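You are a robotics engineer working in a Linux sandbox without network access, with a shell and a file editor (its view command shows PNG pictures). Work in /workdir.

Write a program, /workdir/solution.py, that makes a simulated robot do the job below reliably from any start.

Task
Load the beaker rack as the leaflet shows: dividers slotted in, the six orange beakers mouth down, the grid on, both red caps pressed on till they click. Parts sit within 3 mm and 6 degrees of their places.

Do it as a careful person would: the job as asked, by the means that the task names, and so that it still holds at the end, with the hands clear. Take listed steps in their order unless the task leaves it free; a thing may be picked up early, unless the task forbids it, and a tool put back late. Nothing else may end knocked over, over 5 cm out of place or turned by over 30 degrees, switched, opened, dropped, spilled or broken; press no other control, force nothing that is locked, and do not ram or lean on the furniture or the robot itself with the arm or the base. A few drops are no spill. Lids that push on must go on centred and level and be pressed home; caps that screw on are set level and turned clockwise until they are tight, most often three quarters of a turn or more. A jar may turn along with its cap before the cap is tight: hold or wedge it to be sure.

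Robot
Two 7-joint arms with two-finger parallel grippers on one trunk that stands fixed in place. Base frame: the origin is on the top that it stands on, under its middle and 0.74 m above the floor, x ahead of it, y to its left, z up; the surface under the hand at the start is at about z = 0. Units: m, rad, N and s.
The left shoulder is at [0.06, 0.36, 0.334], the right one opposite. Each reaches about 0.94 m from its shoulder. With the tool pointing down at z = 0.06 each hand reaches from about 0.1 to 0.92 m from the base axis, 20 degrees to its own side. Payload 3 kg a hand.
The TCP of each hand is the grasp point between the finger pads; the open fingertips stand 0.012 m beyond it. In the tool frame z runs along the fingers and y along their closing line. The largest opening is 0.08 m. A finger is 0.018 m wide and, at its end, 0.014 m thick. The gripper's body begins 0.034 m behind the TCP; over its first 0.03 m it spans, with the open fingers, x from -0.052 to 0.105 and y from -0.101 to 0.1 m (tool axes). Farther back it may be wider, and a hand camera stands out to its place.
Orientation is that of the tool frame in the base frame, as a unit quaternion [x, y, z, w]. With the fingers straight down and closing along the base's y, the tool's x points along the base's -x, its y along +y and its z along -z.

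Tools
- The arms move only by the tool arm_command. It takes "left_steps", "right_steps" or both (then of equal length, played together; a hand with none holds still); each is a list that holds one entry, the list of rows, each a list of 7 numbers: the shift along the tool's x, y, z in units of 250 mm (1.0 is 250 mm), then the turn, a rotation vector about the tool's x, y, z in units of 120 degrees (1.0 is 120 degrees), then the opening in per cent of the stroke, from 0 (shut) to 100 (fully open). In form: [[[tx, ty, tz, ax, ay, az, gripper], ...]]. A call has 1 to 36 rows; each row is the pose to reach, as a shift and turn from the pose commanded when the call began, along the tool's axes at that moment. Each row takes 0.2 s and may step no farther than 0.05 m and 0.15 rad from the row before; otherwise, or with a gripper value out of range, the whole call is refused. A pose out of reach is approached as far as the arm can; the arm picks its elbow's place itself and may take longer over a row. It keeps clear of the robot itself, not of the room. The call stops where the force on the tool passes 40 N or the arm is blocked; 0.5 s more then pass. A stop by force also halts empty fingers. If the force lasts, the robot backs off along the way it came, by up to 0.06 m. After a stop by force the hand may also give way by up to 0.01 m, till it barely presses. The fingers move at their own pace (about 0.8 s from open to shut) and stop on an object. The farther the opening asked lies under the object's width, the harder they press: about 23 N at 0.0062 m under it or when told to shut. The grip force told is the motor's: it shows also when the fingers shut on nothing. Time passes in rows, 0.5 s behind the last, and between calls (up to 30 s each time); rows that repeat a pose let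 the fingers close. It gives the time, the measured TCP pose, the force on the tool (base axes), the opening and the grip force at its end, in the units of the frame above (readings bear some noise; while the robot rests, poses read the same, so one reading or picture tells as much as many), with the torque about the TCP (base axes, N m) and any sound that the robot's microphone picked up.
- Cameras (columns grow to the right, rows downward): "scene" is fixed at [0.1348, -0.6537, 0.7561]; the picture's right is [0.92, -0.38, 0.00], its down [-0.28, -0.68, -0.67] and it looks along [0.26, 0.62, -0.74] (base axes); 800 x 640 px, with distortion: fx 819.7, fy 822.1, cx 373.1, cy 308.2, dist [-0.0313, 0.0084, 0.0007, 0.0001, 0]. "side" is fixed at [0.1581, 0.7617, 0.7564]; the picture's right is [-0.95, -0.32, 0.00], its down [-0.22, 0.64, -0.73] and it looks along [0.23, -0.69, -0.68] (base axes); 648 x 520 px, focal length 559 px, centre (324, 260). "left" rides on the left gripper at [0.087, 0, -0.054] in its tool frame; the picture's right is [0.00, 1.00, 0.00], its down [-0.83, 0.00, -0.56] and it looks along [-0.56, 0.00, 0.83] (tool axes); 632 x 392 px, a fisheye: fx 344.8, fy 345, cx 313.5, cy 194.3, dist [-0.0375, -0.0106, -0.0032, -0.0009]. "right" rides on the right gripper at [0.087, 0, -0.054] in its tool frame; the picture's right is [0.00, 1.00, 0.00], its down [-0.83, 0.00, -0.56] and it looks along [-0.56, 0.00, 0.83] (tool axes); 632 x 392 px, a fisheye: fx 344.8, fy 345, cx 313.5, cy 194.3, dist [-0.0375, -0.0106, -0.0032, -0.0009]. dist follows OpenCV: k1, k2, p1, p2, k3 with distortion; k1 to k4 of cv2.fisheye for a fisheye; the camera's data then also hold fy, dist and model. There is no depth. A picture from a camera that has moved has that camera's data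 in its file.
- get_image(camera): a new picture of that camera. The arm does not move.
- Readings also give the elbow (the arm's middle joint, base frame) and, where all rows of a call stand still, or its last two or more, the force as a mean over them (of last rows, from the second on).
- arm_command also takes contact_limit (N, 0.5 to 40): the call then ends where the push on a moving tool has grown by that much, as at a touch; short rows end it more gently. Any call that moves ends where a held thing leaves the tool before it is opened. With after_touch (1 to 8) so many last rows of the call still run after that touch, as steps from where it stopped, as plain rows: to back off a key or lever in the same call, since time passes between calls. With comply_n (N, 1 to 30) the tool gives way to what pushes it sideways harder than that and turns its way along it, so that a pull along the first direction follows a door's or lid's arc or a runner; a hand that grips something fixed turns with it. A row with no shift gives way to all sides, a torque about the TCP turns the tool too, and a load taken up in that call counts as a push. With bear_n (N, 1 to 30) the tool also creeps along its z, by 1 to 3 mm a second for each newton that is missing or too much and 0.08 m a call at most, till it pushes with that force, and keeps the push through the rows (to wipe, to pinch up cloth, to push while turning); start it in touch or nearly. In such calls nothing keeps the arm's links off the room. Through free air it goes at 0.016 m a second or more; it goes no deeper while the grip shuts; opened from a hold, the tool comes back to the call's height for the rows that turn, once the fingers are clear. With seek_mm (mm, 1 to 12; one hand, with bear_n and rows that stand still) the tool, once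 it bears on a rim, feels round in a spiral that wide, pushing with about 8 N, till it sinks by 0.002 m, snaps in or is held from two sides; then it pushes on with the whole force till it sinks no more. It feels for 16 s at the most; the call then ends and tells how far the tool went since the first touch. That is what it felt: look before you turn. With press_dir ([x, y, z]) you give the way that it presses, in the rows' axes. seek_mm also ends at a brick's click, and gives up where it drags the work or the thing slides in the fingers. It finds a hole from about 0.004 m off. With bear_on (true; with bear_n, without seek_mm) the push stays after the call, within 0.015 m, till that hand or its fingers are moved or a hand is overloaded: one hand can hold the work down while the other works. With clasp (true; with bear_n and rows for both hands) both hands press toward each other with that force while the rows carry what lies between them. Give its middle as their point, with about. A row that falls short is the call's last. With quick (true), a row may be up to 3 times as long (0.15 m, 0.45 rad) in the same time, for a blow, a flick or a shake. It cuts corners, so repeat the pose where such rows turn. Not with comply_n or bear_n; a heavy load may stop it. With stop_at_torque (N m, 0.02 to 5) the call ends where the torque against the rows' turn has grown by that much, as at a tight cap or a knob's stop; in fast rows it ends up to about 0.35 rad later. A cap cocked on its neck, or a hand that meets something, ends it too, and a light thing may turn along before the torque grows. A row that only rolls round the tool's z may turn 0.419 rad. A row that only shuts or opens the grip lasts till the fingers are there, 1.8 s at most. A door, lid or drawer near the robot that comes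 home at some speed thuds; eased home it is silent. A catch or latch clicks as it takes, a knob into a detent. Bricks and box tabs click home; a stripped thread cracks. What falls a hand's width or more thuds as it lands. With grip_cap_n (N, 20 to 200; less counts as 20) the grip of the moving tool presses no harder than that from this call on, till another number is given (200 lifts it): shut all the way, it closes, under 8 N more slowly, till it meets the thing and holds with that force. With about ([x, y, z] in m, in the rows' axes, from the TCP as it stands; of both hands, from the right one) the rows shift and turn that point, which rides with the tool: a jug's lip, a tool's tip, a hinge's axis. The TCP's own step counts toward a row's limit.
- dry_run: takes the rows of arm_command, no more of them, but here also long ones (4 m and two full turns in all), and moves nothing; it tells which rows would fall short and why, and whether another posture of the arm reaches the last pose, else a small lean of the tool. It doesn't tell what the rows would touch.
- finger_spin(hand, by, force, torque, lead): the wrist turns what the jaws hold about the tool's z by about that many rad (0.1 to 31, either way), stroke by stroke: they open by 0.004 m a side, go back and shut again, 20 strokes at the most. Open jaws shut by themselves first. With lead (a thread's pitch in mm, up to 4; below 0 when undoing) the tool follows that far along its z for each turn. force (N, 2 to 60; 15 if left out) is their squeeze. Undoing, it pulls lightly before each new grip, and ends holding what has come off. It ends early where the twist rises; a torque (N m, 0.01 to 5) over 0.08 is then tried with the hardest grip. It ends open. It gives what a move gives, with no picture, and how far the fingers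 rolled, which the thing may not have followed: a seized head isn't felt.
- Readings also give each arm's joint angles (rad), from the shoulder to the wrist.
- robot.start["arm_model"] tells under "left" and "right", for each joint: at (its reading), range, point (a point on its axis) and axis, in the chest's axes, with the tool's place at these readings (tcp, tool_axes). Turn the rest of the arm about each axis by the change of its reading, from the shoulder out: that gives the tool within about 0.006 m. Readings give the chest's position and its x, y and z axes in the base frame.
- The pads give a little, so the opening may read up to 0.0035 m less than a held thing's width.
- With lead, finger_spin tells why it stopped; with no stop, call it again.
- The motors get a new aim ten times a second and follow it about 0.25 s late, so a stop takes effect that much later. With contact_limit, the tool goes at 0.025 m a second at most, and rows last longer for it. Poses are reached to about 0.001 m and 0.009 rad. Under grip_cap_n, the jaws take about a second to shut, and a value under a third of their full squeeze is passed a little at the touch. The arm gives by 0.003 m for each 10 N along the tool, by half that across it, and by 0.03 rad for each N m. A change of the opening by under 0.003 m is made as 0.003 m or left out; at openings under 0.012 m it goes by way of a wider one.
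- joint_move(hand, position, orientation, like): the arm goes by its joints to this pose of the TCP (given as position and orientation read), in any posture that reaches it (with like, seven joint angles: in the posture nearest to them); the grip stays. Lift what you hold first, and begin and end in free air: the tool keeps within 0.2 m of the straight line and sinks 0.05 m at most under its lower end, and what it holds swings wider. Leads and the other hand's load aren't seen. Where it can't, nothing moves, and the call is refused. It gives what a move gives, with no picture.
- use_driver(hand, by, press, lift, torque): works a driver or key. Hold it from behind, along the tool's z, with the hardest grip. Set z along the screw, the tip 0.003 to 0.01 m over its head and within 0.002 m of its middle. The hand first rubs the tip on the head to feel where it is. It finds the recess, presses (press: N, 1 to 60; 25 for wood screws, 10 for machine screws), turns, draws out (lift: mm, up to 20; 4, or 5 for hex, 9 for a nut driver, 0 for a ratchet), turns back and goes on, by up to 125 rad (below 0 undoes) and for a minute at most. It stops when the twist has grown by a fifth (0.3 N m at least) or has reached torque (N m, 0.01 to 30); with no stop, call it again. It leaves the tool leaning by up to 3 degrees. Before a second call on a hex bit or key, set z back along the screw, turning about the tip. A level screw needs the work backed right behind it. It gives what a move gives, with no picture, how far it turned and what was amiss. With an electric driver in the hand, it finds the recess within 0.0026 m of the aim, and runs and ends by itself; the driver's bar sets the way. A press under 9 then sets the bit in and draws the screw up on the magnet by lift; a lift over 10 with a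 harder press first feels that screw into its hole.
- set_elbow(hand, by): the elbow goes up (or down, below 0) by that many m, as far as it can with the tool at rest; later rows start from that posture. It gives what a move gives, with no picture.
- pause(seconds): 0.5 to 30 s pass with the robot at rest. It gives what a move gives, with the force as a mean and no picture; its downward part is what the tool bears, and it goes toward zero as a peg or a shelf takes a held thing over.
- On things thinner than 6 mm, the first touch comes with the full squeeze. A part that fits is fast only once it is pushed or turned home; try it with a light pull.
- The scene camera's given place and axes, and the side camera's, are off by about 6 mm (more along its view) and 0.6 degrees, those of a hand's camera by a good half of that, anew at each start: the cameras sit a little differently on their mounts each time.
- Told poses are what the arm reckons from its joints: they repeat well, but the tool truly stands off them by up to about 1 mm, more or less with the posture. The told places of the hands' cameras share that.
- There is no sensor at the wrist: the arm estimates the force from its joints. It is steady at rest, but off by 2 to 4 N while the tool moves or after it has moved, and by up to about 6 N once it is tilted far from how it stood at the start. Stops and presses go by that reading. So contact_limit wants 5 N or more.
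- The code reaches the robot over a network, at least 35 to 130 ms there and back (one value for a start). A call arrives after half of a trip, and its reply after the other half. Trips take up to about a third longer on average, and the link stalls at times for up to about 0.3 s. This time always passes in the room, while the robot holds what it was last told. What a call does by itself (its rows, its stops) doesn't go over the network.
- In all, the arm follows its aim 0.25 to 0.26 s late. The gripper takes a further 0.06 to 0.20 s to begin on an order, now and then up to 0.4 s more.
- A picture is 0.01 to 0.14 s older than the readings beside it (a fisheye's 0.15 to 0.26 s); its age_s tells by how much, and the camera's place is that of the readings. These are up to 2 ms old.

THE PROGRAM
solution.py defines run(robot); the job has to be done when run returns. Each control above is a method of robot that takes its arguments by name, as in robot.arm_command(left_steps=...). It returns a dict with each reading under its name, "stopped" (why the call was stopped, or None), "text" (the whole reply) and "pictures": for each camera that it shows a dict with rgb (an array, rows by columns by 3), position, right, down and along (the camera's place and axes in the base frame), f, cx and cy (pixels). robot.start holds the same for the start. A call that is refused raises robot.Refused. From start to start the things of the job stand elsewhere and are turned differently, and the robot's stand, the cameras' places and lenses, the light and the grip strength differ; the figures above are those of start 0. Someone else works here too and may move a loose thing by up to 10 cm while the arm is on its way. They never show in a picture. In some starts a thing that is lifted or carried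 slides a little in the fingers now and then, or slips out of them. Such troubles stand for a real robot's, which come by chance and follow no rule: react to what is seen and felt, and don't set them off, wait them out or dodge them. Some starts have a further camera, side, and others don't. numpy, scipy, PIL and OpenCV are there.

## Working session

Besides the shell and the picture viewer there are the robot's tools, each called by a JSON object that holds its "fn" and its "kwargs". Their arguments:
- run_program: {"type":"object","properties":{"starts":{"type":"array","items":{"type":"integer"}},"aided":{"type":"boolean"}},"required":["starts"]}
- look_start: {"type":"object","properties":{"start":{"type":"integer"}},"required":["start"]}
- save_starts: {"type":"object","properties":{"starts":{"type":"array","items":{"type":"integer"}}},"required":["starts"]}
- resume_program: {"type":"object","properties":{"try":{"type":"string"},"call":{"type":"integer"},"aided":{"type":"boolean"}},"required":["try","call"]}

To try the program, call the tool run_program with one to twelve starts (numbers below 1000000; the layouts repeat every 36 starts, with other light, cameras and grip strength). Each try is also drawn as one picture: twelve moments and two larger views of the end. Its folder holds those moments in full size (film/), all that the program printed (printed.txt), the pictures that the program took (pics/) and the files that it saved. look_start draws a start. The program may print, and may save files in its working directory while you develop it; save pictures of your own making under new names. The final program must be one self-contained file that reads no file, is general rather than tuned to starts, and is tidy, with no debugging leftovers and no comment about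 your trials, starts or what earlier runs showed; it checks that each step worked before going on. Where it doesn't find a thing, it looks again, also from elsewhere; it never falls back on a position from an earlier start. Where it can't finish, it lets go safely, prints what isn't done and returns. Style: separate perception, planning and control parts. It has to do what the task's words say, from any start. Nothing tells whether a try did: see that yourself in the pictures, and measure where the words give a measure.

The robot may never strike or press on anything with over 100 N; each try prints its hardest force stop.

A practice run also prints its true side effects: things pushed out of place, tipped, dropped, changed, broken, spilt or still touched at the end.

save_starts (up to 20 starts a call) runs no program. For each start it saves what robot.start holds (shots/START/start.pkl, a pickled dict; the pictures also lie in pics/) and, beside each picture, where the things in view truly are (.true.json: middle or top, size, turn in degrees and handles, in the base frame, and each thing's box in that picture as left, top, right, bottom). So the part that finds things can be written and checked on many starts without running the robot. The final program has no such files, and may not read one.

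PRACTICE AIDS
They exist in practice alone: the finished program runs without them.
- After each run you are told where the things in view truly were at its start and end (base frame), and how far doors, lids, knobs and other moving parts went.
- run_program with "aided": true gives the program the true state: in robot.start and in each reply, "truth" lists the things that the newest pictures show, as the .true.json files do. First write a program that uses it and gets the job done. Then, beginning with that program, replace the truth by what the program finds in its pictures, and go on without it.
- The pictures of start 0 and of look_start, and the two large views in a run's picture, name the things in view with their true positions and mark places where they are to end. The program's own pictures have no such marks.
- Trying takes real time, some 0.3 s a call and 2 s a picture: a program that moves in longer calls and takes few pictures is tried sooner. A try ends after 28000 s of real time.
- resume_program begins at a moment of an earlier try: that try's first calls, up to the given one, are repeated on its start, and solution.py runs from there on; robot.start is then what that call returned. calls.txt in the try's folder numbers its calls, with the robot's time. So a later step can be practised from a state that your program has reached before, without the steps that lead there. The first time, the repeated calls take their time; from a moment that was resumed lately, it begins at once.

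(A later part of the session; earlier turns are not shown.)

```bash
cd /workdir; sed -n 1,290p src/40_planning.py
```

```text
# =============================================================================
# Planning
# =============================================================================

JOINT_MARGINS = np.array([0.1, 0.1, 0.1, 0.03, 0.1, 0.12, 0.2])
STRETCHED_ELBOW = 0.95
LINK_RADIUS = 0.06
RAISED_POSTURES = ((-0.3, 0, 2.5, 0, 0.95), (-0.45, 0, 2.3, 0, 1.3), (-0.7, 0, 2.3, 0, 1.55))
STRIDE, SWING = 0.035, 0.13
HEADROOM = 0.034
SWING_MARGIN, GLIDE_MARGIN = 0.03, 0.012
BACK_OFF = 0.03
HUB = np.array([0.36, 0, 0])
STEEP = 0.45
TIGHT = 0.0015
ARM_MARGIN = 0.022


class Arm:
    """The kinematics of one arm, with its elbow kept above the line to the wrist."""

    def __init__(self, start, side):
        model = start["arm_model"][side]
        chest = pose(start["chest position"], np.array(start["chest axes"]).T)
        self.rest = np.array(model["at"])
        self.limits = np.array(model["range"])
        self.points = apply(chest, model["point"])
        self.axes = unit(np.array(model["axis"]) @ chest[:3, :3].T)
        self.tool = chest @ pose(model["tcp"], np.array(model["tool_axes"]).T)
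        self.spins = np.zeros((7, 1, 4, 4))     # how each joint's turn moves a point
        self.spins[:, 0, :3, :3] = np.cross(np.eye(3), self.axes[:, None])
        self.spins[:, 0, :3, 3] = np.cross(self.points, self.axes)
        self.shoulder = self.points[1]
        self.sense = np.sign(self.axes[0, 2])   # the arms are mirror images of each other

    def forward(self, angles):
        """Tool poses, joint points and joint axes for rows of joint angles."""
        turns = (angles - self.rest).T[..., None, None]
        joints = np.eye(4) + np.sin(turns) * self.spins + (1 - np.cos(turns)) * (self.spins @ self.spins)
        frames = np.stack(list(itertools.accumulate(joints, np.matmul)), 1)
        points, axes = ((frames[..., :3, :3] @ vectors[..., None])[..., 0] for vectors in (self.points, self.axes))
        return frames[:, -1] @ self.tool, points + frames[..., :3, 3], axes

    def azimuth(self, points):
        away = np.asarray(points)[..., :2] - self.shoulder[:2]
        return np.arctan2(away[..., 1], away[..., 0])

    def solve(self, poses):
        """Joint angles for the poses, and by how much they stay inside their limits."""
        poses = np.asarray(poses)
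        azimuth = self.azimuth(poses[:, :3, 3])
        angles = np.tile([0, 0.1, 0, 2.2, 0, 0.8, 0], (len(poses), 1))
        angles[:, 0] = self.sense * azimuth
        angles[:, 6] = self.sense * (azimuth - np.arctan2(-poses[:, 0, 1], poses[:, 1, 1]))
        moving = [0, 1, 3, 4, 5, 6]
        for _ in range(20):
            tools, points, axes = self.forward(angles)
            spin = np.cross(tools[:, :3, :3], poses[:, :3, :3], axis=1).sum(2) / 2
            error = np.c_[(poses - tools)[:, :3, 3], 0.3 * spin]
            if np.abs(error).max() < 1e-6:
                break
            rows = np.concatenate([np.cross(axes, tools[:, None, :3, 3] - points), 0.3 * axes], 2)
            rows = rows[:, moving]
            normal = rows @ rows.transpose(0, 2, 1) + 1e-4 * np.eye(6)
            step = np.linalg.solve(normal, rows @ error[:, :, None])[:, :, 0]
            angles[:, moving] += step / np.maximum(1, np.abs(step).max(1, keepdims=True) / 0.4)
            angles[:, 3] = np.clip(angles[:, 3], 0.6, 3.3)
        middle = self.limits[6].mean()
        angles[:, 6] = wrap(angles[:, 6] - middle) + middle
        room = np.minimum(angles - self.limits[:, 0], self.limits[:, 1] - angles) - JOINT_MARGINS
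        room = np.minimum(room.min(1), angles[:, 3] - STRETCHED_ELBOW)
        return angles, np.where(np.abs(tools - poses).max((1, 2)) < 1e-3, room, -1)

    def sweep(self, postures):
        """Rows of joint angles after the first posture through the others, in steps that the tool may take."""
        fine = np.vstack([np.linspace(a, b, 20, endpoint=False) for a, b in zip(postures, postures[1:])] + postures[-1:])
        tools = self.forward(fine)[0]
        turned = Rotation.from_matrix(tools[:, :3, :3])
        steps = np.max([np.linalg.norm(np.diff(tools[:, :3, 3], axis=0), axis=1) / STRIDE,
                        (turned[1:] * turned[:-1].inv()).magnitude() / SWING,
                        np.abs(np.diff(fine, axis=0)).max(1) / (1.5 * SWING)], axis=0)
        way = np.r_[0, np.cumsum(steps + 1e-4)]
        return np.array([np.interp(way[-1] * ease(way[-1]), way, joint) for joint in fine.T]).T

    def balls(self, angles):
        """Centres of the balls that cover the links; the first six cover the upper arm."""
        tools, points, axes = self.forward(angles)
        shoulder, upper, elbow, wrist, flange = (points[:, k] for k in (1, 2, 3, 4, 6))
        forearm, inward, along = -self.sense * axes[:, 4], self.sense * axes[:, 5], tools[:, :3, 2]
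        centres = [shoulder + side * axes[:, 1] for side in (0, 0.072, -0.072)]
        centres += [shoulder + part * (upper - shoulder) for part in (0.33, 0.62, 0.9)]
        centres += [elbow + side * axes[:, 3] for side in (0.055, -0.055)]
        centres += [wrist + back * forearm for back in (0.32, 0.25, 0.18)]
        centres += [wrist + 0.1 * forearm + 0.06 * inward, wrist + 0.072 * inward, wrist]
        centres += [flange - back * along for back in (0.05, 0.135)]
        return np.stack(centres, 1)

    def solids(self, angles, opening, margin=ARM_MARGIN):
        angles = np.array([angles])
        hand = placed(hand_solids(opening), self.forward(angles)[0][0])
        return grown(hand + [Solid.ball(centre, LINK_RADIUS) for centre in self.balls(angles)[0]], margin)


def slab(height):
    return Solid.box((-1, 2), (-2, 2), (-1, height))


def nearest(clouds, solids, ample=0.04):
    """For each cloud of points the distance to the nearest solid, up to `ample`."""
    points = np.ascontiguousarray(clouds.reshape(-1, 3).T)
    distances = np.full(points.shape[1], ample)
    bounds = np.array([solid.bounds for solid in solids]) + [[-ample], [ample]]
    for k in np.flatnonzero(((bounds[:, 0] < points.max(1)) & (bounds[:, 1] > points.min(1))).all(1)):
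        close = np.flatnonzero(((points > bounds[k, 0, :, None]) & (points < bounds[k, 1, :, None])).all(0))
        if len(close):
            distances[close] = np.minimum(distances[close], solids[k].distance(points[:, close].T))
    return distances.reshape(len(clouds), -1).min(1)


@dataclass
class Space:
    """What one arm has to keep clear of, and what it carries (in the tool frame)."""

    arm: Arm
    obstacles: list
    opening: float = STROKE
    load: list = field(default_factory=list)

    @cached_property
    def skin(self):
        return np.vstack([hand_skin(round(self.opening, 3))] + [solid.skin(0.012) for solid in self.load])

    def free(self, angles):
        """For each row of joint angles, the distance to the nearest obstacle."""
        links = nearest(self.arm.balls(angles)[:, 8:], self.obstacles, 0.1) - LINK_RADIUS
        return np.minimum(nearest(carried(self.skin, self.arm.forward(angles)[0]), self.obstacles), links)

    def clearance(self, poses):
        """For each pose: the room left to the joints, and to the obstacles."""
        angles, room = self.arm.solve(poses)
        free = np.full(len(angles), -1.0)
        if (room > 0).any():
            free[room > 0] = self.free(angles[room > 0])
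        return room, free

    def route(self, start, goal, margin):
        """Postures that lead clear of everything from the start's joint angles to the goal's pose, or None."""
        (end,), (room,) = self.arm.solve([goal])
        ends = np.array([start, end])
        first, last = self.free(ends)
        if room < 0 or last < 0:
            return None
        for postures in self._detours(ends):
            angles = self.arm.sweep([start, *postures, end])
            rows = np.arange(len(angles))
            needed = np.minimum(margin, np.minimum(first + 0.003 * rows, last + 0.003 * rows[::-1]) - 0.003)
            if (self.free(angles) > needed).all():
                return [*postures, end]
        return None

    def _detours(self, ends):
        """Postures to pass between the two ends, from none to the widest detour."""
        yield []
        tools = self.arm.forward(ends)[0]
        inward = unit((HUB - tools[:, :3, 3]) * (1, 1, 0))
        for rise, aside in ((0.03, 0), (0.06, 0), (0.03, 0.06), (0.1, 0), (0.06, 0.12), (0.16, 0), (0.12, 0.2), (0.24, 0)):
            angles, room = self.arm.solve([pose(rise * Z + aside * way) @ tool for way, tool in zip(inward, tools)])
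            yield from (angles[:1][room[:1] > 0], angles[1:][room[1:] > 0], angles[room > 0])
        for posture in RAISED_POSTURES:
            raised = np.c_[ends[:, :1], [posture] * 2, ends[:, 6:]]
            yield from ([raised.mean(0)], raised[:1], raised[1:], raised)


def ease(count):
    """Fractions of a way of `count` full steps, with a gentle start and end."""
    steps = np.array([0.4] + [1.0] * max(0, math.ceil(count - 0.8)) + [0.4])
    return np.cumsum(steps) / steps.sum()


def line(start, goal, stride):
    """Poses along the straight way from start to goal."""
    step = untwist(inverse(start) @ goal)
    count = max(np.linalg.norm(step[:3]) / stride, np.linalg.norm(step[3:]) / SWING)
    return [start @ twist(step * part) for part in ease(count)]


def parking(arm):
    """Where a hand waits out of the other's way."""
    sign = np.sign(arm.shoulder[1])
    return shift(0.33, 0.66 * sign, 0.34) @ downward(45 * DEGREE * sign)


# ---- where to look from -----------------------------------------------------

def gaze(target, yaw, pitch, distance, aim=(0, 0)):
    """The tool pose that has the target at that distance from its camera, at the aim in its picture."""
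    tool = downward(yaw, pitch)
    tool[:3, 3] = target - apply(tool @ CAMERA_MOUNT, distance * unit(np.r_[aim, 1]))
    return tool


def vantages(space, target, distance, aside=False):
    """Clear tool poses from which the camera sees the target: in the middle, or also to a side."""
    aims = ((0, 0), (0.75, 0), (-0.75, 0), (0.6, 0.3), (-0.6, 0.3)) if aside else ((0, 0),)
    poses = np.array([gaze(target, yaw * DEGREE, pitch * DEGREE, reach * distance, aim)
                      for yaw in range(0, 360, 15) for pitch in (-10, 5, 20, 32)
                      for reach in (1, 1.15, 1.35, 1.6) for aim in aims])
    room, free = space.clearance(poses)
    return poses[(room > 0.08) & (free > HEADROOM)]


def viewpoints(poses, space, camera, points, blockers, count, taken=()):
    """Those of the tool poses that show the points best, from directions unlike each other and those taken."""
    points = points[::len(points) // 40 + 1]
    target = points.mean(0)
    eyes = (poses @ camera.mount)[:, :3, 3] - target
    blockers = [solid for solid in blockers if solid.distance(target) < 0.3]
    shown = np.array([Viewpoint(camera, tool, space.opening).past(space.load).shows(points, blockers).mean()
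                      for tool in poses])
    broadside = (unit(eyes) @ np.linalg.inv(np.cov(points.T) + 1e-5 * np.eye(3)) * unit(eyes)).sum(1)
    merit = 1.5 * shown - 3 * np.linalg.norm(eyes, axis=1) + 0.2 * np.log(broadside)
    directions, chosen = [unit(apply(tool, camera.mount[:3, 3]) - target) for tool in taken], []
    for _ in range(count):
        apart = np.min([np.linalg.norm(unit(eyes) - direction, axis=1) for direction in directions] or [0], axis=0)
        chosen.append(np.argmax(merit + np.minimum(apart, 0.9)))
        directions.append(unit(eyes[chosen[-1]]))
    return by_roll(poses[sorted(set(chosen))], space.arm)


def spread_out(poses, arm, count):
    """Some of the tool poses that differ most in their turn."""
    turned = Rotation.from_matrix(poses[:, :3, :3])
    low = 3 * poses[:, 2, 3]
    chosen = [np.argmin(low)]
    while len(chosen) < count:
        apart = np.min([(turned * turned[k].inv()).magnitude() for k in chosen], axis=0)
        chosen.append(np.argmax(apart - low))
    return by_roll(poses[sorted(set(chosen))], arm)


def by_roll(poses, arm):
    return poses[np.argsort(arm.solve(poses)[0][:, 6])]


# ---- how to hold things -----------------------------------------------------

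@dataclass(eq=False)
class Grip:
    """A tool pose in the frame of a thing, the thing's width there, and how awkward it is.

    With `graze` the fingertips go down to what the thing lies on.
    """

    tool: np.ndarray
    width: float
    cost: float = 0.0
    graze: bool = False

    @property
    def taking(self):
        return min(STROKE, self.width + (0.012 if self.graze else 0.018))

    @property
    def leaving(self):
        return min(STROKE, max(0.014, self.width + 0.008))


def fitting(shape, grips):
    """The grips in which the hand stays clear of the thing itself."""
    return [grip for grip in grips
            if nearest(apply(grip.tool, hand_skin(round(grip.leaving, 3)))[None], shape.solids)[0] > 0.0005]


@cache
def usual_grips(shape):
    """The grips from above."""
    holds = {LONG_DIVIDER: [(x, 0.049, 0, DIVIDER_THICKNESS, 20 * abs(x)) for x in (0, 0.012, -0.012, 0.05, -0.05)],
             SHORT_DIVIDER: [(sign * x, 0.05, 0, DIVIDER_THICKNESS, 25 * x)
                             for x in (0.018, 0.027, 0.036) for sign in (1, -1)],
             BEAKER: [(0, 0.074, 0, 0.048, 0), (0, 0.081, 0, 0.048, 0.9)],
             GRID: [(0, 0.021, math.pi / 2, 0.06, 0), (0, 0.021, 0, 0.012, 0.3)],
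             CAP: [(0, 0.016, 0, 0.02, 0), (0, 0.021, 0, 0.02, 1.3)]}[shape]
    grips = []
    for (x, z, yaw, width, cost), pitch in itertools.product(holds, [*range(-40, 40, 8), *range(40, 57, 4)]):
        tool = downward(yaw, pitch * DEGREE)
        dip = lowest(tool, skin_of(finger_solids(width), 1)) + FINGERTIP
        toll = (pitch / 40) ** 2 + max(0, -pitch / 120)
        grips.append(Grip(shift(x, 0, z - dip * (shape is CAP)) @ tool, width, cost + toll))
    return fitting(shape, grips)
```

```bash
cd /workdir; sed -n 290,553p src/40_planning.py
```

```text
@cache
def other_grips(shape):
    """The grips for things that have fallen over."""
    sweep = [downward(0, pitch * DEGREE) for pitch in range(0, 360, 15)]
    if shape.round:
        holds = {BEAKER: [(0.068, 0, 0.048), (0.055, 0.006, 0.05), (0.04, 0.014, 0.051), (0.015, 0.006, 0.054)],
                 CAP: [(0.01, 0.004, 0.02), (0.01, 0.007, 0.02), (0.012, 0.009, 0.02)]}[shape]
        return fitting(shape, [Grip(shift(z=z) @ tool @ shift(z=-back), width, 1) for z, back, width in holds for tool in sweep])
    if shape is GRID:
        return []
    half, middle = shape.solids[0].half[0] - 0.008, DIVIDER_HEIGHT / 2
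    stations = np.linspace(-half, half, 9)
    rim = [(x, z) for x in stations for z in (0.007, DIVIDER_HEIGHT - 0.007)] + [(half, middle), (-half, middle)]
    grips = [Grip(shift(x, 0, z) @ tool, DIVIDER_THICKNESS, 0.8 + 8 * abs(x)) for x, z in rim for tool in sweep]
    for x, pitch, roll, flip in itertools.product(stations, (0, 15, -15, 30, -30), (0, 9, -9, 18, -18), (0, math.pi)):
        tool = shift(x, 0, middle) @ turn(X, math.pi / 2) @ downward(flip) @ turn(Y, pitch * DEGREE) @ turn(X, roll * DEGREE)
        tips = apply(tool, [(along, across, FINGERTIP) for along in (0.009, -0.009) for across in (middle, -middle)])
        depth = tips[:, 1].reshape(2, 2).max(0).min() - DIVIDER_THICKNESS / 2
        grips.append(Grip(shift(y=-depth) @ tool, DIVIDER_HEIGHT * math.cos(roll * DEGREE),
                          1 + 8 * abs(x) + 0.05 * abs(pitch) + 0.05 * abs(roll), graze=True))
    return fitting(shape, grips)


@cache
def spins(shape):
    """The turns about its own axis that leave a thing as it is."""
    return np.array([turn(Z, angle) for angle in np.arange(0, 2 * math.pi - 0.01, shape.symmetry or 10 * DEGREE)])


def backed_off(tools, distance):
    """The tools drawn back along their pads, as steeply upward as that goes."""
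    closing = tools[..., :3, 1]
    backed = tools.copy()
    backed[..., :3, 3] += distance * unit(Z - closing * closing[..., 2:])
    return backed


def lowest(tools, skin):
    return (tools[..., 2, :3] @ skin.T).min(-1) + tools[..., 2, 3]


def hovering(tools, skin, height):
    """The tools backed off and raised until the skin passes over that height."""
    raised = backed_off(tools, BACK_OFF)
    raised[..., 2, 3] += np.maximum(0, height + HEADROOM - lowest(raised, skin))
    return raised


# ---- what to do next --------------------------------------------------------

@dataclass(eq=False)
class Take:
    """An arm's hold on a thing; `tool` is the grip's pose with the spin that suits the thing where it is."""

    side: str
    thing: Thing
    grip: Grip
    tool: np.ndarray = None
    mark: float = 0.0


@dataclass(eq=False)
class Move:
    """A thing's way to a pose: into its place, to the other hand's grip, or else onto the table."""

    take: Take
    goal: np.ndarray
    mark: float
    place: Place = None
    partner: Grip = None


def best(options):
    return max(options, key=lambda option: option.mark, default=None)


def opposite(side):
    return SIDES[1 - SIDES.index(side)]


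class Planner:
    """Chooses things, arms, grips and goals."""

    def __init__(self, arms, bench):
        self.arms, self.bench = arms, bench
        self.parked = {side: arm.solids(arm.solve([parking(arm)])[0][0], STROKE) for side, arm in arms.items()}
        self.shunned = []

    def shun(self, side, tool):
        """Remember a pose at which an arm met with trouble."""
        self.shunned.append((side, tool))

    def next_move(self, shape):
        """The best thing of a shape to take next, and where to bring it."""
        things = self.bench.lying(shape)
        things = [thing for thing in things if self.bench.on_rack(thing)] or things
        usual = self.takes(things, usual_grips(shape))
        return self.seating(usual) or self.roundabout(usual + self.takes(things, other_grips(shape)))

    def roundabout(self, takes):
        if takes and takes[0].thing.shape.round:
            return self.relay(takes)
        return self.seating(takes) or self.handover(takes)

    def rate(self, side, shape, poses, grips, jaws, without):
        """Marks (grips by poses of a thing) for the room that a hand has there, and on its way there."""
        arm, bench = self.arms[side], self.bench
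        tools = poses[None] @ np.array([grip.tool for grip in grips])[:, None]
        marks = np.full(tools.shape[:2], -np.inf)
        steep = tools[..., 2, 2] < -STEEP
        room = np.full(marks.shape, -1.0)
        if steep.any():
            room[steep] = arm.solve(tools[steep])[1]
        near, height = bench.solids(*without) + [slab(0)], bench.height()
        high = [slab(height), *bench.tall(), *self.parked[opposite(side)]]
        for row in np.flatnonzero((room > 0).any(1)):
            grip, columns = grips[row], np.flatnonzero(room[row] > 0)
            there = backed_off(tools[row, columns], 0.004 * grip.graze)
            low = Space(arm, near, getattr(grip, jaws))
            free = nearest(carried(low.skin, there), near, 0.02)
            if not (free > TIGHT).any():
                continue
            columns, there, free = (values[free > TIGHT] for values in (columns, there, free))
            above = Space(arm, high, STROKE, placed(shape.solids, inverse(grip.tool)))
            top = hovering(there, above.skin, height)
            free = np.minimum(free, low.clearance(there)[1])
            for passed in (backed_off(there, BACK_OFF / 2), backed_off(there, BACK_OFF), (there + top) / 2):
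                free = np.minimum(free, nearest(carried(low.skin, passed), near, 0.02))
                local = np.linalg.inv(poses[columns]) @ passed
                free[nearest(carried(low.skin, local), shape.solids) < 0] = -1
            top_room, top_free = above.clearance(top)
            least = np.minimum(room[row, columns], top_room)
            mark = 2 * np.minimum(free / 0.008, 1) + np.minimum(least / 0.25, 1) + 5 * np.minimum(free, 0.02) + 0.1 * least
            mark -= np.maximum(0, np.linalg.norm(there[:, :3, 3] - arm.shoulder, axis=1) - 0.55)
            marks[row, columns] = np.where((free > TIGHT) & (top_room > 0.02) & (top_free > 0.012), mark, -np.inf)
        for tool in (tool for troubled, tool in self.shunned if troubled == side):
            apart = np.linalg.norm(tools[..., :3, :3] - tool[:3, :3], axis=(2, 3))
            marks -= 1.2 * np.exp(-(apart / 0.6) ** 2) * (np.linalg.norm((tools - tool)[..., :3, 3], axis=2) < 0.03)
        return marks

    def takes(self, things, grips, without=()):
        """For each arm, thing and grip the best spin, the best first."""
        found = []
        for side, thing in itertools.product(self.arms, things if grips else []):
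            turned = spins(thing.shape)
            marks = self.rate(side, thing.shape, thing.pose @ turned, grips, "taking", [thing, *without])
            found += [Take(side, thing, grip, turned[row.argmax()] @ grip.tool, row.max() - grip.cost)
                      for grip, row in zip(grips, marks) if row.max() > -np.inf]
        return sorted(found, key=lambda take: -take.mark)

    def moves(self, takes, poses, without=(), place=None):
        """For the takes that can leave their thing at one of the poses, the best of those poses.

        At a place in the rack it is better if the camera faces the rack's middle.
        """
        found = []
        for side in self.arms:
            own = [take for take in takes if take.side == side]
            grips = list(dict.fromkeys(take.grip for take in own))
            if own:
                marks = self.rate(side, own[0].thing.shape, poses, grips, "leaving", [*(t.thing for t in own), *without])
                tools = poses[None] @ np.array([grip.tool for grip in grips])[:, None]
                outward = ((tools[..., :3, 3] - self.bench.rack.middle) * tools[..., :3, 0]).sum(-1)
                rows = dict(zip(grips, marks + 3 * outward.clip(-0.1, 0.1) * bool(place)))
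                found += [Move(take, poses[rows[take.grip].argmax()], take.mark + rows[take.grip].max(), place)
                          for take in own if rows[take.grip].max() > -np.inf]
        return found

    def seating(self, takes, without=()):
        """Share out the vacant places among the things, and begin with the hardest pair."""
        if not takes:
            return None
        bench, things = self.bench, list(dict.fromkeys(take.thing for take in takes))
        staying = [thing for thing in bench.loose if thing not in [*things, *without]]
        table = []
        for place in bench.vacant(things[0].shape):
            part = bench.part(place)
            open_ = all(thing.distance(part.skin).min() > 0 for thing in staying)
            moves = self.moves(takes, part.pose @ spins(place.shape), without, place) if open_ else []
            table.append([best(move for move in moves if move.take.thing is thing) for thing in things])
        marks = np.array([[move.mark if move else -100 for move in row] for row in table])
        marks -= 2 * marks.max(1, keepdims=True).clip(0)
        pairs = [table[row][column] for row, column in zip(*linear_sum_assignment(marks, maximize=True))]
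        return min(filter(None, pairs), key=lambda move: move.mark, default=None)

    def relay(self, takes):
        """Set a round thing down on bare table so that it is easier to take from there."""
        bench, shape = self.bench, takes[0].thing.shape
        takes = takes[:40]
        things = [take.thing for take in takes]
        room = np.min([solid.distance(bench.bare + 0.004 * Z) for solid in bench.solids(*set(things))], axis=0)
        reach = np.abs(bench.bare[:, 0] - 0.37) + 0.5 * np.abs(bench.bare[:, 1])
        away = np.linalg.norm(bench.bare - things[0].middle, axis=1)
        order = np.argsort(reach + away - 5 * np.minimum(room, 0.11))
        spots = bench.bare[order[room[order] > 0.055]][:36:2]
        leans = [(0,), (-14, 14) if shape is BEAKER else (-24, -12, 12, 24)]
        if any(lean(thing.pose) > 2 for thing in things):
            leans.append((-93, 93))
        for angles, spot in itertools.product(leans, spots):
            rests = np.array([turn(Y, angle * DEGREE) @ pose(-shape.middle) for angle in angles])
            rests[:, 2, 3] -= lowest(rests, shape.skin)
            move = best(self.moves(takes, (pose(spot) @ spins(shape)[:, None] @ rests).reshape(-1, 4, 4)))
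            if move:
                left = [Thing(shape, resting(move.goal))]
                gone = [move.take.thing]
                if (self.seating(self.takes(left, usual_grips(shape), gone), gone) if lean(left[0].pose) < 1
                        else self.takes(left, other_grips(shape), gone)):
                    return move
        return None

    def handover(self, takes):
        """Pass a divider to the other hand, which takes it by its top edge."""
        if not takes or takes[0].thing.shape not in DIVIDERS:
            return None
        shape, gone = takes[0].thing.shape, [take.thing for take in takes]
        grips = usual_grips(shape)
        seats = np.vstack([self.bench.rack.pose @ place.pose @ spins(shape) for place in self.bench.vacant(shape)])
        seat_marks = {side: self.rate(side, shape, seats, grips, "leaving", gone).max(1) for side in self.arms}
        pairs = []
        for take in takes[:150]:
            holder = placed(hand_solids(take.grip.taking), take.grip.tool)
            for grip, mark in zip(grips, seat_marks[opposite(take.side)]):
                for spin in spins(shape) if mark > -np.inf else ():
                    partner = Grip(spin @ grip.tool, grip.width)
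                    free = nearest(apply(partner.tool, hand_skin(partner.taking))[None], holder, 0.02)[0]
                    if free > 0.008:
                        pairs.append(Move(take, None, take.mark + mark - grip.cost + 100 * free, partner=partner))
        for move in sorted(pairs, key=lambda pair: -pair.mark)[:40]:
            move.goal = self.meeting(move)
            if move.goal is not None:
                return move
        return None

    def meeting(self, move):
        """A pose in the air at which both hands can hold the thing, or None."""
        bench, shape, side = self.bench, move.take.thing.shape, move.take.side
        holder, taker = self.arms[side], self.arms[opposite(side)]
        between = unit(move.take.grip.tool[:3, 2] + move.partner.tool[:3, 2])
        upright = pose(rotation=Rotation.align_vectors([-Z], [between])[0].as_matrix()) @ pose(-shape.middle)
        poses = np.array([shift(x, y, bench.height() + z) @ turn(Z, yaw * DEGREE) @ upright
                          for x in (0.32, 0.4) for y in (-0.12, 0, 0.12) for z in (0.11, 0.16) for yaw in range(0, 360, 15)])
        around = [slab(bench.height()), *bench.tall()]
        held = placed(shape.solids, inverse(move.take.grip.tool))
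        rooms = []
        for arm, grip, load in ((holder, move.take.grip, held), (taker, move.partner, [])):
            room, free = Space(arm, around, STROKE, load).clearance(poses @ grip.tool)
            rooms.append(np.where(free > SWING_MARGIN, np.minimum(room, 0.3), -1))
        room = np.min(rooms, axis=0)
        for index in np.argsort(0.5 * poses[:, 2, 3] - room)[:min(20, np.sum(room > 0.08))]:
            angles = holder.solve([poses[index] @ move.take.grip.tool])[0][0]
            tools = [poses[index] @ move.partner.tool @ shift(z=-back) for back in (0, 0.03, 0.06)]
            approach, reached = taker.solve(tools)
            links = nearest(taker.balls(approach)[:, 6:], holder.solids(angles, STROKE, 0), 0.1) - LINK_RADIUS
            hands = Space(taker, holder.solids(angles, move.take.grip.taking, 0), move.partner.taking).free(approach)
            if reached.min() > 0.03 and links.min() > 0.015 and hands.min() > 0.006:
                return poses[index]
        return None


def resting(matrix):
    """Where a round thing comes to rest that is let go at this pose."""
    return pose(matrix[:3, 3] * (1, 1, 0)) if lean(matrix) < 1 else matrix
```

```bash
cd /workdir; cat src/50_control.py
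```

```text
# =============================================================================
# Control
# =============================================================================

ROWS_PER_CALL = 36
ROW_SHIFT = 0.25
ROW_TURN = 120 * DEGREE
TOUCH = 8
WIDE_SWING = 1.6


class Link:
    """The robot's tools, with the newest readings kept."""

    def __init__(self, robot):
        self.robot = robot
        self.readings = robot.start

    def call(self, tool, **arguments):
        try:
            reply = getattr(self.robot, tool)(**arguments)
        except self.robot.Refused as refusal:
            raise Refusal(f"{tool} was refused: {refusal}") from refusal
        if "left_position" in reply:
            self.readings = reply
        return reply


@dataclass(eq=False)
class Load(Thing):
    """A held thing, with its pose in the tool frame."""

    width: float = 0.0
    source: np.ndarray = None   # the pose of the tool when it was taken
    first: Sighting = None      # how the hand's own camera saw it then
    usual: bool = True          # whether it was taken upright and from above
    refusals: int = 0           # how often it would not go into its place

    @property
    def grip(self):
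        return Grip(inverse(self.pose), self.width)


class Hand:
    """One arm with its gripper and camera."""

    def __init__(self, link, side):
        self.link, self.side = link, side
        self.arm = Arm(link.readings, side)
        self.camera = Camera(link.readings["pictures"][side])
        self.asked = STROKE
        self.load = None
        self.clicked = False

    def reading(self, name):
        return self.link.readings[f"{self.side}_{name}"]

    @property
    def pose(self):
        return pose(self.reading("position"), Rotation.from_quat(self.reading("orientation")).as_matrix())

    @property
    def width(self):
        return self.reading("width")

    @property
    def angles(self):
        return np.array(self.reading("joint angles"))

    def check(self, reply, goal):
        """Raise a setback if the load is gone, or the arm ended astray; tell whether a force stopped it."""
        self.clicked |= any(sound in str(reply.get("heard")) for sound in ("snap", "click"))
        if self.load and ("left the tool" in str(reply["stopped"]) or self.width < 0.5 * self.load.width):
            load, self.load = self.load, None
            raise Loss(Thing(load.shape, self.pose @ load.pose))
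        distance, angle = gap(goal, self.pose)
        if not reply["stopped"] and (distance > 0.012 or angle > 0.08):
            raise Setback(f"the {self.side} arm fell short of its aim")
        return bool(reply["stopped"])

    def follow(self, poses, **options):
        """Go through the poses; tell whether the arm was stopped on the way."""
        poses = list(poses)
        while poses:
            rows, local = [], inverse(self.pose)
            while poses and len(rows) < ROWS_PER_CALL:
                step = untwist(local @ poses[0])
                if np.linalg.norm(step[3:]) > 2.9:
                    break
                rows.append([*step[:3] / ROW_SHIFT, *step[3:] / ROW_TURN, 100 * self.asked / STROKE])
                goal = poses.pop(0)
            steps = {f"{self.side}_steps": [np.array(rows).tolist()]}
            if self.check(self.link.call("arm_command", **steps, **options), goal):
                return True
        return False

    def move(self, poses):
        """Go through the poses in free air, and come to rest."""
        if self.follow([*poses, poses[-1], poses[-1]]):
            raise Setback(f"the {self.side} arm met something")

    def slide(self, goal, stride=0.025):
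        self.move(line(self.pose, goal, stride))

    def glide(self, postures):
        """Go by rows along the way that the joints would take through the postures."""
        self.move([*self.arm.forward(self.arm.sweep([self.angles, *postures]))[0]])

    def swing(self, angles):
        """Go by the joints to a posture, or by rows where the robot will not."""
        if abs(angles[0] - self.angles[0]) > WIDE_SWING:
            self.swing((angles + self.angles) / 2)
        goal = self.arm.forward(np.array([angles]))[0][0]
        orientation = Rotation.from_matrix(goal[:3, :3]).as_quat()
        try:
            reply = self.link.call("joint_move", hand=self.side, position=goal[:3, 3].tolist(),
                                   orientation=orientation.tolist(), like=angles.tolist())
        except Refusal:
            self.glide([angles])
            return
        if self.check(reply, goal):
            raise Setback(f"the {self.side} arm met something")

    def feel(self, goal, limit=TOUCH, stride=0.01):
        """Go slowly toward the goal; tell whether something was touched on the way."""
        return self.follow([*line(self.pose, goal, stride), goal, goal], contact_limit=limit)

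    def grip(self, opening):
        self.asked = opening
        self.follow([self.pose] * 3)

    def release(self, opening):
        self.load = None
        self.grip(opening)

    def snap(self):
        """A picture from the hand's camera, with the camera's pose as the tool's readings give it."""
        picture = self.link.call("get_image", camera=self.side)["pictures"][self.side]
        axes = np.array([picture["right"], picture["down"], picture["along"]]).T
        turned = Rotation.from_matrix(axes @ CAMERA_MOUNT[:3, :3].T).as_matrix()
        return View(self.camera, picture["rgb"], pose(self.reading("position"), turned), self.width)

    @property
    def cargo(self):
        """The solids of the load in the tool frame."""
        return self.load.solids if self.load else []

    def held(self):
        """The load where it now is."""
        return Thing(self.load.shape, self.pose @ self.load.pose)

    def solids(self, margin):
        return self.arm.solids(self.angles, self.width, margin) + (self.held().solids if self.load else [])


class Pilot:
    """Moves the hands about over the bench, clear of its things and of each other."""

    def __init__(self, hands, bench):
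        self.hands, self.bench = hands, bench

    def other(self, hand):
        return self.hands[opposite(hand.side)]

    def airspace(self, hand):
        other = self.other(hand)
        obstacles = [slab(self.bench.height()), *self.bench.tall(), *other.solids(ARM_MARGIN * self.parked(other))]
        return Space(hand.arm, obstacles, max(hand.width, hand.asked), hand.cargo)

    def travel(self, hand, goal):
        """Go by the joints, which is quick but strays a little; with a load or in a tight spot by rows."""
        space = self.airspace(hand)
        route = space.route(hand.angles, goal, SWING_MARGIN) or space.route(hand.angles, goal, GLIDE_MARGIN)
        if route is None:
            raise Impasse(f"the {hand.side} hand has no clear way")
        for leg in [route] if hand.load else [[angles] for angles in route]:
            gently = hand.load or space.free(hand.arm.sweep([hand.angles, *leg])).min() < SWING_MARGIN - 0.003
            if gently:
                hand.glide(leg)
            if np.abs(leg[-1] - hand.angles).max() > (0.5 if gently else 0.02):
                hand.swing(leg[-1])

    @staticmethod
    def parked(hand):
        return gap(hand.pose, parking(hand.arm))[0] < 0.02

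    def park(self, hand):
        if not self.parked(hand):
            self.withdraw(hand)
            self.travel(hand, parking(hand.arm))

    def above(self, hand, tool, load=None):
        """The pose from which the hand comes down to this pose of its tool."""
        load = load or hand.load
        return hovering(tool, Space(hand.arm, [], STROKE, load.solids if load else []).skin, self.bench.height())

    def withdraw(self, hand):
        """Rise from among the things."""
        skin, height = self.airspace(hand).skin, self.bench.height()
        if lowest(hand.pose, skin) < height + HEADROOM - 0.005:
            start, top = hand.pose, hovering(hand.pose, skin, height)
            middle = backed_off(start, BACK_OFF)
            hand.move(line(start, middle, 0.008) + line(middle, top, 0.02))

    def look_from(self, hand, tool):
        self.travel(hand, tool)
        hand.move([hand.pose])
        return hand.snap().past(hand.cargo)

    def tour(self, hand, tools):
        """Views from those of the tool poses to which there is a clear way."""
        views = []
        for tool in tools:
            with contextlib.suppress(Impasse):
                views.append(self.look_from(hand, tool))
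        return views

    def look_at(self, hand, points, blockers, distance, count, taken=(), aside=False):
        """Views of the points from several directions."""
        space = self.airspace(hand)
        options = vantages(space, points.mean(0), distance, aside or bool(hand.load))
        if not len(options):
            return []
        blockers = blockers + self.other(hand).solids(0)
        return self.tour(hand, viewpoints(options, space, hand.camera, points, blockers, count, taken))

    def onlooker(self, target, distance):
        """The hand that has the most places to look at the target from, with the other one parked."""
        around = [slab(self.bench.height()), *self.bench.tall()]
        hand = max(self.hands.values(),
                   key=lambda hand: len(vantages(Space(hand.arm, around), target, distance)) * (1.5 - self.parked(hand) / 2))
        self.park(self.other(hand))
        self.withdraw(hand)
        hand.asked = STROKE
        hand.move([hand.pose])
        return hand
```

```bash
cd /workdir; cat src/60_job.py
```

```text
# =============================================================================
# The job
# =============================================================================

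SETBACKS_PER_KIND = 14
STEPS_PER_KIND = 40
FAR, CLOSE = 0.32, 0.22
SEARCH_HEIGHT = 0.19
TOUR = [(x, y, 0) for x in (0.2, 0.45) for y in (-0.3, 0, 0.3)]
SLIDING = (0.003, 0.0005, 0.006, 0.005, 0.05, 0.01)
ASKEW = (0.008, 0.002, 0.01, 0.06, 0.12, 0.04)
SEAT_SHIFT, SEAT_RISE = 0.002, 0.003


class Job:
    """The steps of the job, each with its check."""

    def __init__(self, robot):
        link = Link(robot)
        self.hands = {side: Hand(link, side) for side in SIDES}
        arms = {side: hand.arm for side, hand in self.hands.items()}
        self.bench = Bench(fixed_solids([arm.shoulder for arm in arms.values()]))
        self.pilot = Pilot(self.hands, self.bench)
        self.planner = Planner(arms, self.bench)
        self.lost = {}          # for each shape, where one of its things was last known
        self.unclicked = 0
        self.attempt = None     # the arm and the pose of its tool in the step under way

    def run(self):
        self.persist(self.survey, 2)
        for shape in ORDER:
            self.persist(lambda: self.load(shape), SETBACKS_PER_KIND)
        self.persist(self.finish, 3)

    def persist(self, step, patience):
        """Do the step, and begin it again after setbacks."""
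        for _ in range(patience + 1):
            try:
                return step()
            except Loss as loss:
                self.lose(loss.thing)
                reason = loss
            except Setback as setback:
                if self.attempt:
                    self.planner.shun(*self.attempt)
                reason = setback
            note("SETBACK", reason, *[h.pose[:3, 3] * 1000 for h in self.hands.values() if not self.pilot.parked(h)])  #DEV
            self.attempt = None
        raise GiveUp(reason)

    def lose(self, thing):
        self.bench.replace(thing)
        self.lost[thing.shape] = thing.middle * (1, 1, 0)

    def load(self, shape):
        """Bring all things of a shape into their places."""
        for _ in range(STEPS_PER_KIND):
            if not self.bench.vacant(shape):
                return
            self.regain()
            holder = next((hand for hand in self.hands.values() if hand.load), None)
            if holder:
                self.deliver(holder)
            elif self.bench.missing(shape) > 0:
                self.search(shape)
            else:
                self.fetch(shape)
            self.attempt = None
        raise GiveUp(f"there is no getting on with the {shape.name}")

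    def regain(self):
        """Bring both hands into free air, wherever the last step left them."""
        for hand in self.hands.values():
            if not hand.load and hand.asked < hand.width:
                hand.grip(min(STROKE, hand.width + 0.008))
            self.pilot.withdraw(hand)

    def finish(self):
        self.regain()
        for hand in self.hands.values():
            self.pilot.park(hand)

    def let_go(self):
        """Bring what is held back to where it was taken, and clear the bench."""
        for hand in self.hands.values():
            if hand.load:
                self.pilot.withdraw(hand)
                self.pilot.travel(hand, self.pilot.above(hand, hand.load.source))
                hand.feel(hand.load.source)
                hand.release(min(STROKE, hand.width + 0.01))
        self.finish()

    # ---- finding things ---------------------------------------------------------

    def survey(self):
        """Find the table, the rack and the parts, and calibrate both cameras on the rack."""
        bench, pilot, views = self.bench, self.pilot, []
        for hand in self.hands.values():
            hand.slide(shift(z=max(0, 0.36 - hand.pose[2, 3])) @ hand.pose)
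        for hand in self.hands.values():
            pilot.park(pilot.other(hand))
            y = 0.2 * np.sign(hand.arm.shoulder[1])
            views += [pilot.look_from(hand, gaze((x, y, 0), 0, 30 * DEGREE, 0.45)) for x in (0.46, 0.27)]
        bench.read_table(views)
        bench.unknown_height = 0
        bench.rack = bench.guess_rack(views)
        if bench.rack is None:
            raise Setback("the rack is not in sight")
        for hand in reversed(self.hands.values()):
            self.calibrate(hand)
        bench.read_table(views)
        for shape in ORDER:
            bench.read_upright(shape, views)
        bench.read_bare(views)
        note("survey", *bench.things(), len(bench.bare), len(bench.leaflets))  #DEV

    def calibrate(self, hand):
        bench, pilot = self.bench, self.pilot
        pilot.park(pilot.other(hand))
        options = vantages(pilot.airspace(hand), bench.rack.pose[:3, 3] + 0.02 * Z, 0.24)
        views = []
        for count in (6, 4, 4) if len(options) else ():
            chosen = spread_out(options, hand.arm, count)
            options = options[[not (option == chosen).all((1, 2)).any() for option in options]]
            views += pilot.tour(hand, chosen)
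            rack = calibrate(hand.camera, views, bench.rack)
            if rack:
                bench.rack = rack
                note("cal", hand.side, bench.rack, between(CAMERA_MOUNT, hand.camera.mount), len(views))  #DEV
                return
        raise Setback(f"the {hand.side} camera cannot be calibrated on the rack")

    def review(self, views):
        """Keep up with beakers and caps that have been moved."""
        for thing in self.bench.forget_moved(views):
            note("moved", thing)  #DEV
            self.lose(thing)
        for shape in (BEAKER, CAP):
            if shape in self.lost and not any(hand.load for hand in self.hands.values()):
                self.bench.read_upright(shape, views)

    def search(self, shape):
        """Look for missing things: first where one was last known, then all over the table."""
        bench, pilot = self.bench, self.pilot
        first = self.lost.get(shape, bench.rack.middle)
        others = sorted([bench.rack.middle, *np.array(TOUR)], key=lambda spot: np.linalg.norm(spot - first))
        for spot in [first, *others]:
            spot = np.clip(spot, (0.15, -0.4, 0.03), (0.5, 0.45, 0.03))
            bench.unknown_height = SEARCH_HEIGHT
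            hand = pilot.onlooker(spot, FAR)
            points = spot + np.c_[circle(0.09), np.zeros(40)]
            views = pilot.look_at(hand, points, bench.solids(), FAR, 4)
            bench.unknown_height = 0
            if not views:
                continue
            bench.read_rack(views)
            self.review(views)
            bench.read_upright(shape, views)
            if bench.missing(shape) > 0:
                self.pursue(shape, views, np.clip(rectangle(0.25, 0.25, *spot[:2]), bench.table.min(0), bench.table.max(0)))
            note("search", spot, *bench.lying(shape))  #DEV
            if bench.missing(shape) <= 0:
                return
        raise GiveUp(f"a {shape.name} is nowhere to be seen")

    def pursue(self, shape, views, outline):
        """Go close to whatever may be a missing thing, and take it in if it is one."""
        bench, pilot = self.bench, self.pilot
        for guess in bench.suspects(shape, views, outline):
            rough = settle(guess, views, bench.solids())
            note("suspect", guess, rough, rough.count)  #DEV
            if bench.missing(shape) > 0 and (guess.support > 0.5 or plain(rough, 0.4)):
                guess = rough if plain(rough) else guess
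                bench.unknown_height = guess.skin[:, 2].max()
                close = pilot.look_at(pilot.onlooker(guess.middle, CLOSE), guess.skin, bench.solids(), CLOSE, 3)
                bench.unknown_height = 0
                seen = settle(guess, close + views * (not shape.round), bench.solids())
                note("  close", seen, seen.count)  #DEV
                bench.admit([seen])

    def find_rack(self, hand):
        """Look at the rack from several sides; tell whether it has been moved more than a little."""
        bench = self.bench
        views = self.pilot.look_at(hand, bench.rack.skin, bench.tall(), FAR, 3)
        if bench.read_rack(views):
            return False
        before = bench.rack
        for guess in [before, *bench.plan(views, 0.005).candidates(RACK, turns(RACK), 0.1, 2)]:
            yaw = wrap(heading(guess.pose) - heading(before.pose), math.pi)
            guess = Thing(RACK, pose(guess.pose[:3, 3] * (1, 1, 0)) @ turn(Z, heading(before.pose) + yaw) @ shift(z=0.002))
            bench.rack = guess
            bench.rack = locate(guess, views, (0.025, 0.025, 0.003, 0.03, 0.03, 0.15), bench.solids(guess))
            if plain(bench.rack):
                return True
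        bench.rack = before
        raise Setback("the rack is not where it was")

    # ---- taking things ----------------------------------------------------------

    def fetch(self, shape):
        bench, pilot = self.bench, self.pilot
        move = self.planner.next_move(shape)
        if move is None:
            raise GiveUp(f"no hand can take the {shape.name} where it lies")
        thing, grip, hand = move.take.thing, move.take.grip, self.hands[move.take.side]
        load = Load(shape, inverse(grip.tool), width=grip.width, usual=grip in usual_grips(shape))
        self.attempt = hand.side, thing.pose @ move.take.tool
        top = pilot.above(hand, thing.pose @ move.take.tool, load)
        pilot.park(pilot.other(hand))
        hand.grip(STROKE)
        views = pilot.look_at(hand, thing.skin, bench.solids(thing), CLOSE, 1, [top])
        views.append(pilot.look_from(hand, top))
        seen = locate(thing, views, ROUGH, bench.solids(thing))
        note("pick", hand.side, seen, "moved", between(thing.pose, seen.pose), "grip", tw(grip.tool), round(move.mark, 2), "place" if move.place else "partner" if move.partner else "relay")  #DEV
        if not plain(seen):
            raise Loss(thing)
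        bench.replace(thing, seen)
        known = list(bench.loose)
        self.review(views)
        if bench.loose != known:
            return

        tool = seen.pose @ move.take.tool
        hand.grip(grip.taking)
        for goal in (backed_off(tool, BACK_OFF), backed_off(tool, -0.0015 * grip.graze)):
            if hand.feel(goal) and not (grip.graze and gap(hand.pose, tool)[0] < 0.003):
                self.confirm(hand, seen)
                raise Setback(f"the fingers met something on their way to the {shape.name}")
            self.confirm(hand, seen)
        hand.grip(0)
        note("gripped", hand.width, hand.reading("finger_force"))  #DEV
        if not -0.0045 < hand.width - grip.width < 0.003 or hand.width < grip.width / 2:
            self.planner.shun(*self.attempt)
            raise Loss(seen)
        load.source = hand.pose
        hand.load = load
        bench.replace(seen)
        if shape not in DIVIDERS:
            load.first = in_hand(load, [hand.snap()], hand.pose, SLIDING)
        pilot.withdraw(hand)

    def confirm(self, hand, thing):
        """Make sure that the thing has stayed where it is being reached for."""
        seen = locate(thing, [hand.snap()], NEAR, self.bench.solids(thing))
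        note("  confirm", seen.count, round(seen.support, 2), between(thing.pose, seen.pose))  #DEV
        if seen.count >= 20 and seen.support < 0.3:
            raise Loss(thing)

    # ---- leaving things ---------------------------------------------------------

    def deliver(self, hand):
        planner, load = self.planner, hand.load
        grip = load.grip
        takes = [Take(hand.side, hand.held(), grip)]
        direct = load.usual and load.refusals < 3
        move = (planner.seating(takes) if direct else None) or planner.roundabout(takes)
        if move is None:
            self.put_back(hand)
            return
        self.attempt = hand.side, move.goal @ grip.tool
        if move.place:
            self.seat(hand, move)
        elif move.partner:
            self.hand_over(hand, move)
        else:
            self.set_down(hand, move.goal @ grip.tool, Thing(load.shape, resting(move.goal)))

    def put_back(self, hand):
        source, load = hand.load.source, hand.load
        self.attempt = hand.side, source
        self.set_down(hand, source, Thing(load.shape, source @ load.pose))
        raise Setback(f"the {load.shape.name} can be brought nowhere as it is held")

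    def set_down(self, hand, tool, left):
        """Leave the load at this pose of the tool, where it is expected to come to rest as `left`."""
        pilot, width = self.pilot, hand.load.width
        pilot.park(pilot.other(hand))
        pilot.travel(hand, pilot.above(hand, tool))
        note("set down", hand.side, left, tw(tool))  #DEV
        if hand.feel(backed_off(tool, BACK_OFF)) or hand.feel(tool, stride=0.004) and gap(hand.pose, tool)[0] > 0.012:
            raise Setback(f"the {left.shape.name} met something on its way down")
        hand.release(min(STROKE, width + 0.018))
        self.bench.loose.append(left)
        pilot.withdraw(hand)

    def measure(self, hand, with_rack):
        """Let the other hand's camera tell how the load sits in the fingers, and where the rack is."""
        bench, pilot, helper = self.bench, self.pilot, self.pilot.other(hand)
        helper.grip(STROKE)
        views = pilot.look_at(helper, hand.held().skin, bench.tall(), CLOSE, 3, aside=True)
        blockers = hand.arm.solids(hand.angles, hand.width, 0.001)
        seen = in_hand(hand.load, views, hand.pose, ASKEW, blockers + bench.solids())
        note("measured", len(views), seen.count, round(seen.support, 2), between(hand.load.pose, seen.pose, np.eye(4)))  #DEV
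        if plain(seen):
            hand.load.pose = seen.pose
            hand.load.first = None
        return plain(seen) and (not with_rack or bench.read_rack(views, hand.solids(0.003)))

    def hand_over(self, hand, move):
        pilot, taker, grip, shape = self.pilot, self.pilot.other(hand), move.partner, hand.load.shape
        pilot.park(taker)
        pilot.travel(hand, move.goal @ inverse(hand.load.pose))
        note("handover", hand.side, tw(move.goal), tw(grip.tool))  #DEV
        if not self.measure(hand, False):
            raise Setback(f"the held {shape.name} cannot be made out")
        hand.slide(move.goal @ inverse(hand.load.pose))
        tool = hand.held().pose @ grip.tool
        taker.grip(grip.taking)
        pilot.travel(taker, tool @ shift(z=-0.06))
        touched = taker.feel(tool)
        if not touched:
            taker.grip(0)
        if touched or not grip.width / 2 < taker.width < grip.width + 0.003:
            taker.grip(grip.taking)
            taker.slide(tool @ shift(z=-0.06))
            raise Setback(f"the other hand missed the {shape.name}")
        source = hand.load.source @ hand.load.pose @ grip.tool
        hand.release(min(STROKE, hand.width + 0.016))
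        taker.load = Load(shape, inverse(grip.tool), width=grip.width, source=source)
        hand.slide(hand.pose @ shift(z=-0.05), 0.01)
        pilot.park(hand)

    def seat(self, hand, move):
        """Put the load into its place in the rack."""
        bench, pilot, load, place = self.bench, self.pilot, hand.load, move.place
        seat = inverse(bench.rack.pose) @ move.goal
        mouth = place.mouth - place.pose[2, 3]

        def tool(height):
            return bench.rack.pose @ shift(z=height) @ seat @ inverse(load.pose)

        pilot.park(pilot.other(hand))
        pilot.travel(hand, pilot.above(hand, tool(0)))
        measured = (load.refusals or not load.usual) and self.measure(hand, True)
        pilot.park(pilot.other(hand))
        views = []
        if not measured and not self.sight(hand, views):
            if self.find_rack(hand):
                return
            pilot.travel(hand, pilot.above(hand, tool(0)))
        if hand.feel(tool(mouth + 0.01)):
            load.refusals += 1
            raise Setback(f"the {load.shape.name} met something over the rack")
        if not measured:
            self.sight(hand, views)
        for _ in range(2):
            hand.slide(tool(mouth + 0.006))
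        hand.clicked = False
        touched = hand.feel(tool(0.001 if place.shape is BEAKER else -0.002), stride=0.003)
        height = (inverse(bench.rack.pose @ seat) @ hand.held().pose)[2, 3]
        note("inserted", hand.side, touched, between(tool(0), hand.pose, bench.rack.pose @ pose((inverse(bench.rack.pose) @ tool(0))[:3, 3])), hand.reading("ft_force"))  #DEV
        if height > 0.009:
            load.refusals += 1
            raise Setback(f"the {load.shape.name} does not go in")
        if place.shape is CAP:
            self.click(hand, tool(-0.015))
        hand.release(load.grip.leaving)
        bench.seated[place] = place.pose
        self.attempt = None
        pilot.withdraw(hand)
        if place.shape is CAP and not hand.clicked:
            self.press(hand, place)
        self.inspect(hand, place)

    def sight(self, hand, views):
        """Bring the rack and the load's seat in the fingers up to date from the hand's own camera."""
        load, view = hand.load, hand.snap()
        if load.first and plain(load.first):
            now = in_hand(load.first, [view], view.tool, SLIDING)
            note("  load", now.count, round(now.support, 2), between(load.first.pose, now.pose, pose(load.pose[:3, 3])))  #DEV
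            if plain(now):
                load.pose, load.first = now.pose @ inverse(load.first.pose) @ load.pose, now
        views.append(view.past(hand.cargo))
        return self.bench.read_rack(views)

    def press(self, hand, place):
        """Press a cap home with the shut fingertips."""
        hand.grip(0)
        tips = np.array([(x, 0, FINGERTIP) for x in (-0.008, 0, 0.008)]) @ hand.pose[:3, :3].T
        tip = tips[np.argmin(tips[:, 2] - 0.0005 * np.array([0, 1, 0]))]
        tool = pose(apply(self.bench.part(place).pose, CAP_HEIGHT * Z) - tip, hand.pose[:3, :3])
        if not hand.feel(shift(z=0.012) @ tool):
            self.click(hand, shift(z=-0.012) @ tool)
        self.pilot.withdraw(hand)

    @staticmethod
    def click(hand, goal):
        """Push toward the goal, harder each time, until something clicks."""
        for force in (20, 30, 38):
            if not hand.clicked:
                hand.feel(goal, force, 0.001)

    def inspect(self, hand, newest):
        """Check the newest part, and those of its kind before it; what sits badly is loose again."""
        bench, clicked = self.bench, hand.clicked
        hand.grip(STROKE)
        views = [hand.snap()]
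        views += self.pilot.look_at(hand, bench.part(newest).skin, bench.solids(newest), CLOSE, 2, [hand.pose])
        if not bench.read_rack(views):
            self.find_rack(hand)
        for place in [place for place in bench.seated if place.shape is newest.shape]:
            seen, error = bench.read_seat(place, views)
            note("  placed" if place is newest else "    other", seen.count, round(seen.support, 2), error * np.repeat([1e3, 57.3], 3))  #DEV
            allowed = 1 if place is newest else 1.35
            if place.shape is CAP and (clicked or place is not newest):
                continue
            if not plain(seen) and place is newest:
                del bench.seated[place]
                raise Loss(seen)
            if place.shape is CAP:
                self.unclicked += 1
            elif plain(seen) and max(np.hypot(*error[:2]) / SEAT_SHIFT, abs(error[2]) / SEAT_RISE) > allowed:
                del bench.seated[place]
                bench.loose.append(seen)
                raise Setback(f"a {place.shape.name} does not sit in its place")
            elif plain(seen):
                bench.seated[place] = inverse(bench.rack.pose) @ seen.pose

    def undone(self):
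        """What is left to do, in words."""
        left = [f"{len(self.bench.vacant(shape))} x {shape.name} not in place" for shape in ORDER if self.bench.vacant(shape)]
        return left + [f"{self.unclicked} x cap on its pin without a click"] * (self.unclicked > 0)


def run(robot):
    job = Job(robot)
    try:
        job.run()
    except GiveUp as reason:
        print(f"Stopped: {reason}.")
        with contextlib.suppress(GiveUp):
            job.persist(job.let_go, 2)
    print("Not done: " + "; ".join(job.undone()) if job.undone() else "The rack is loaded.")
```

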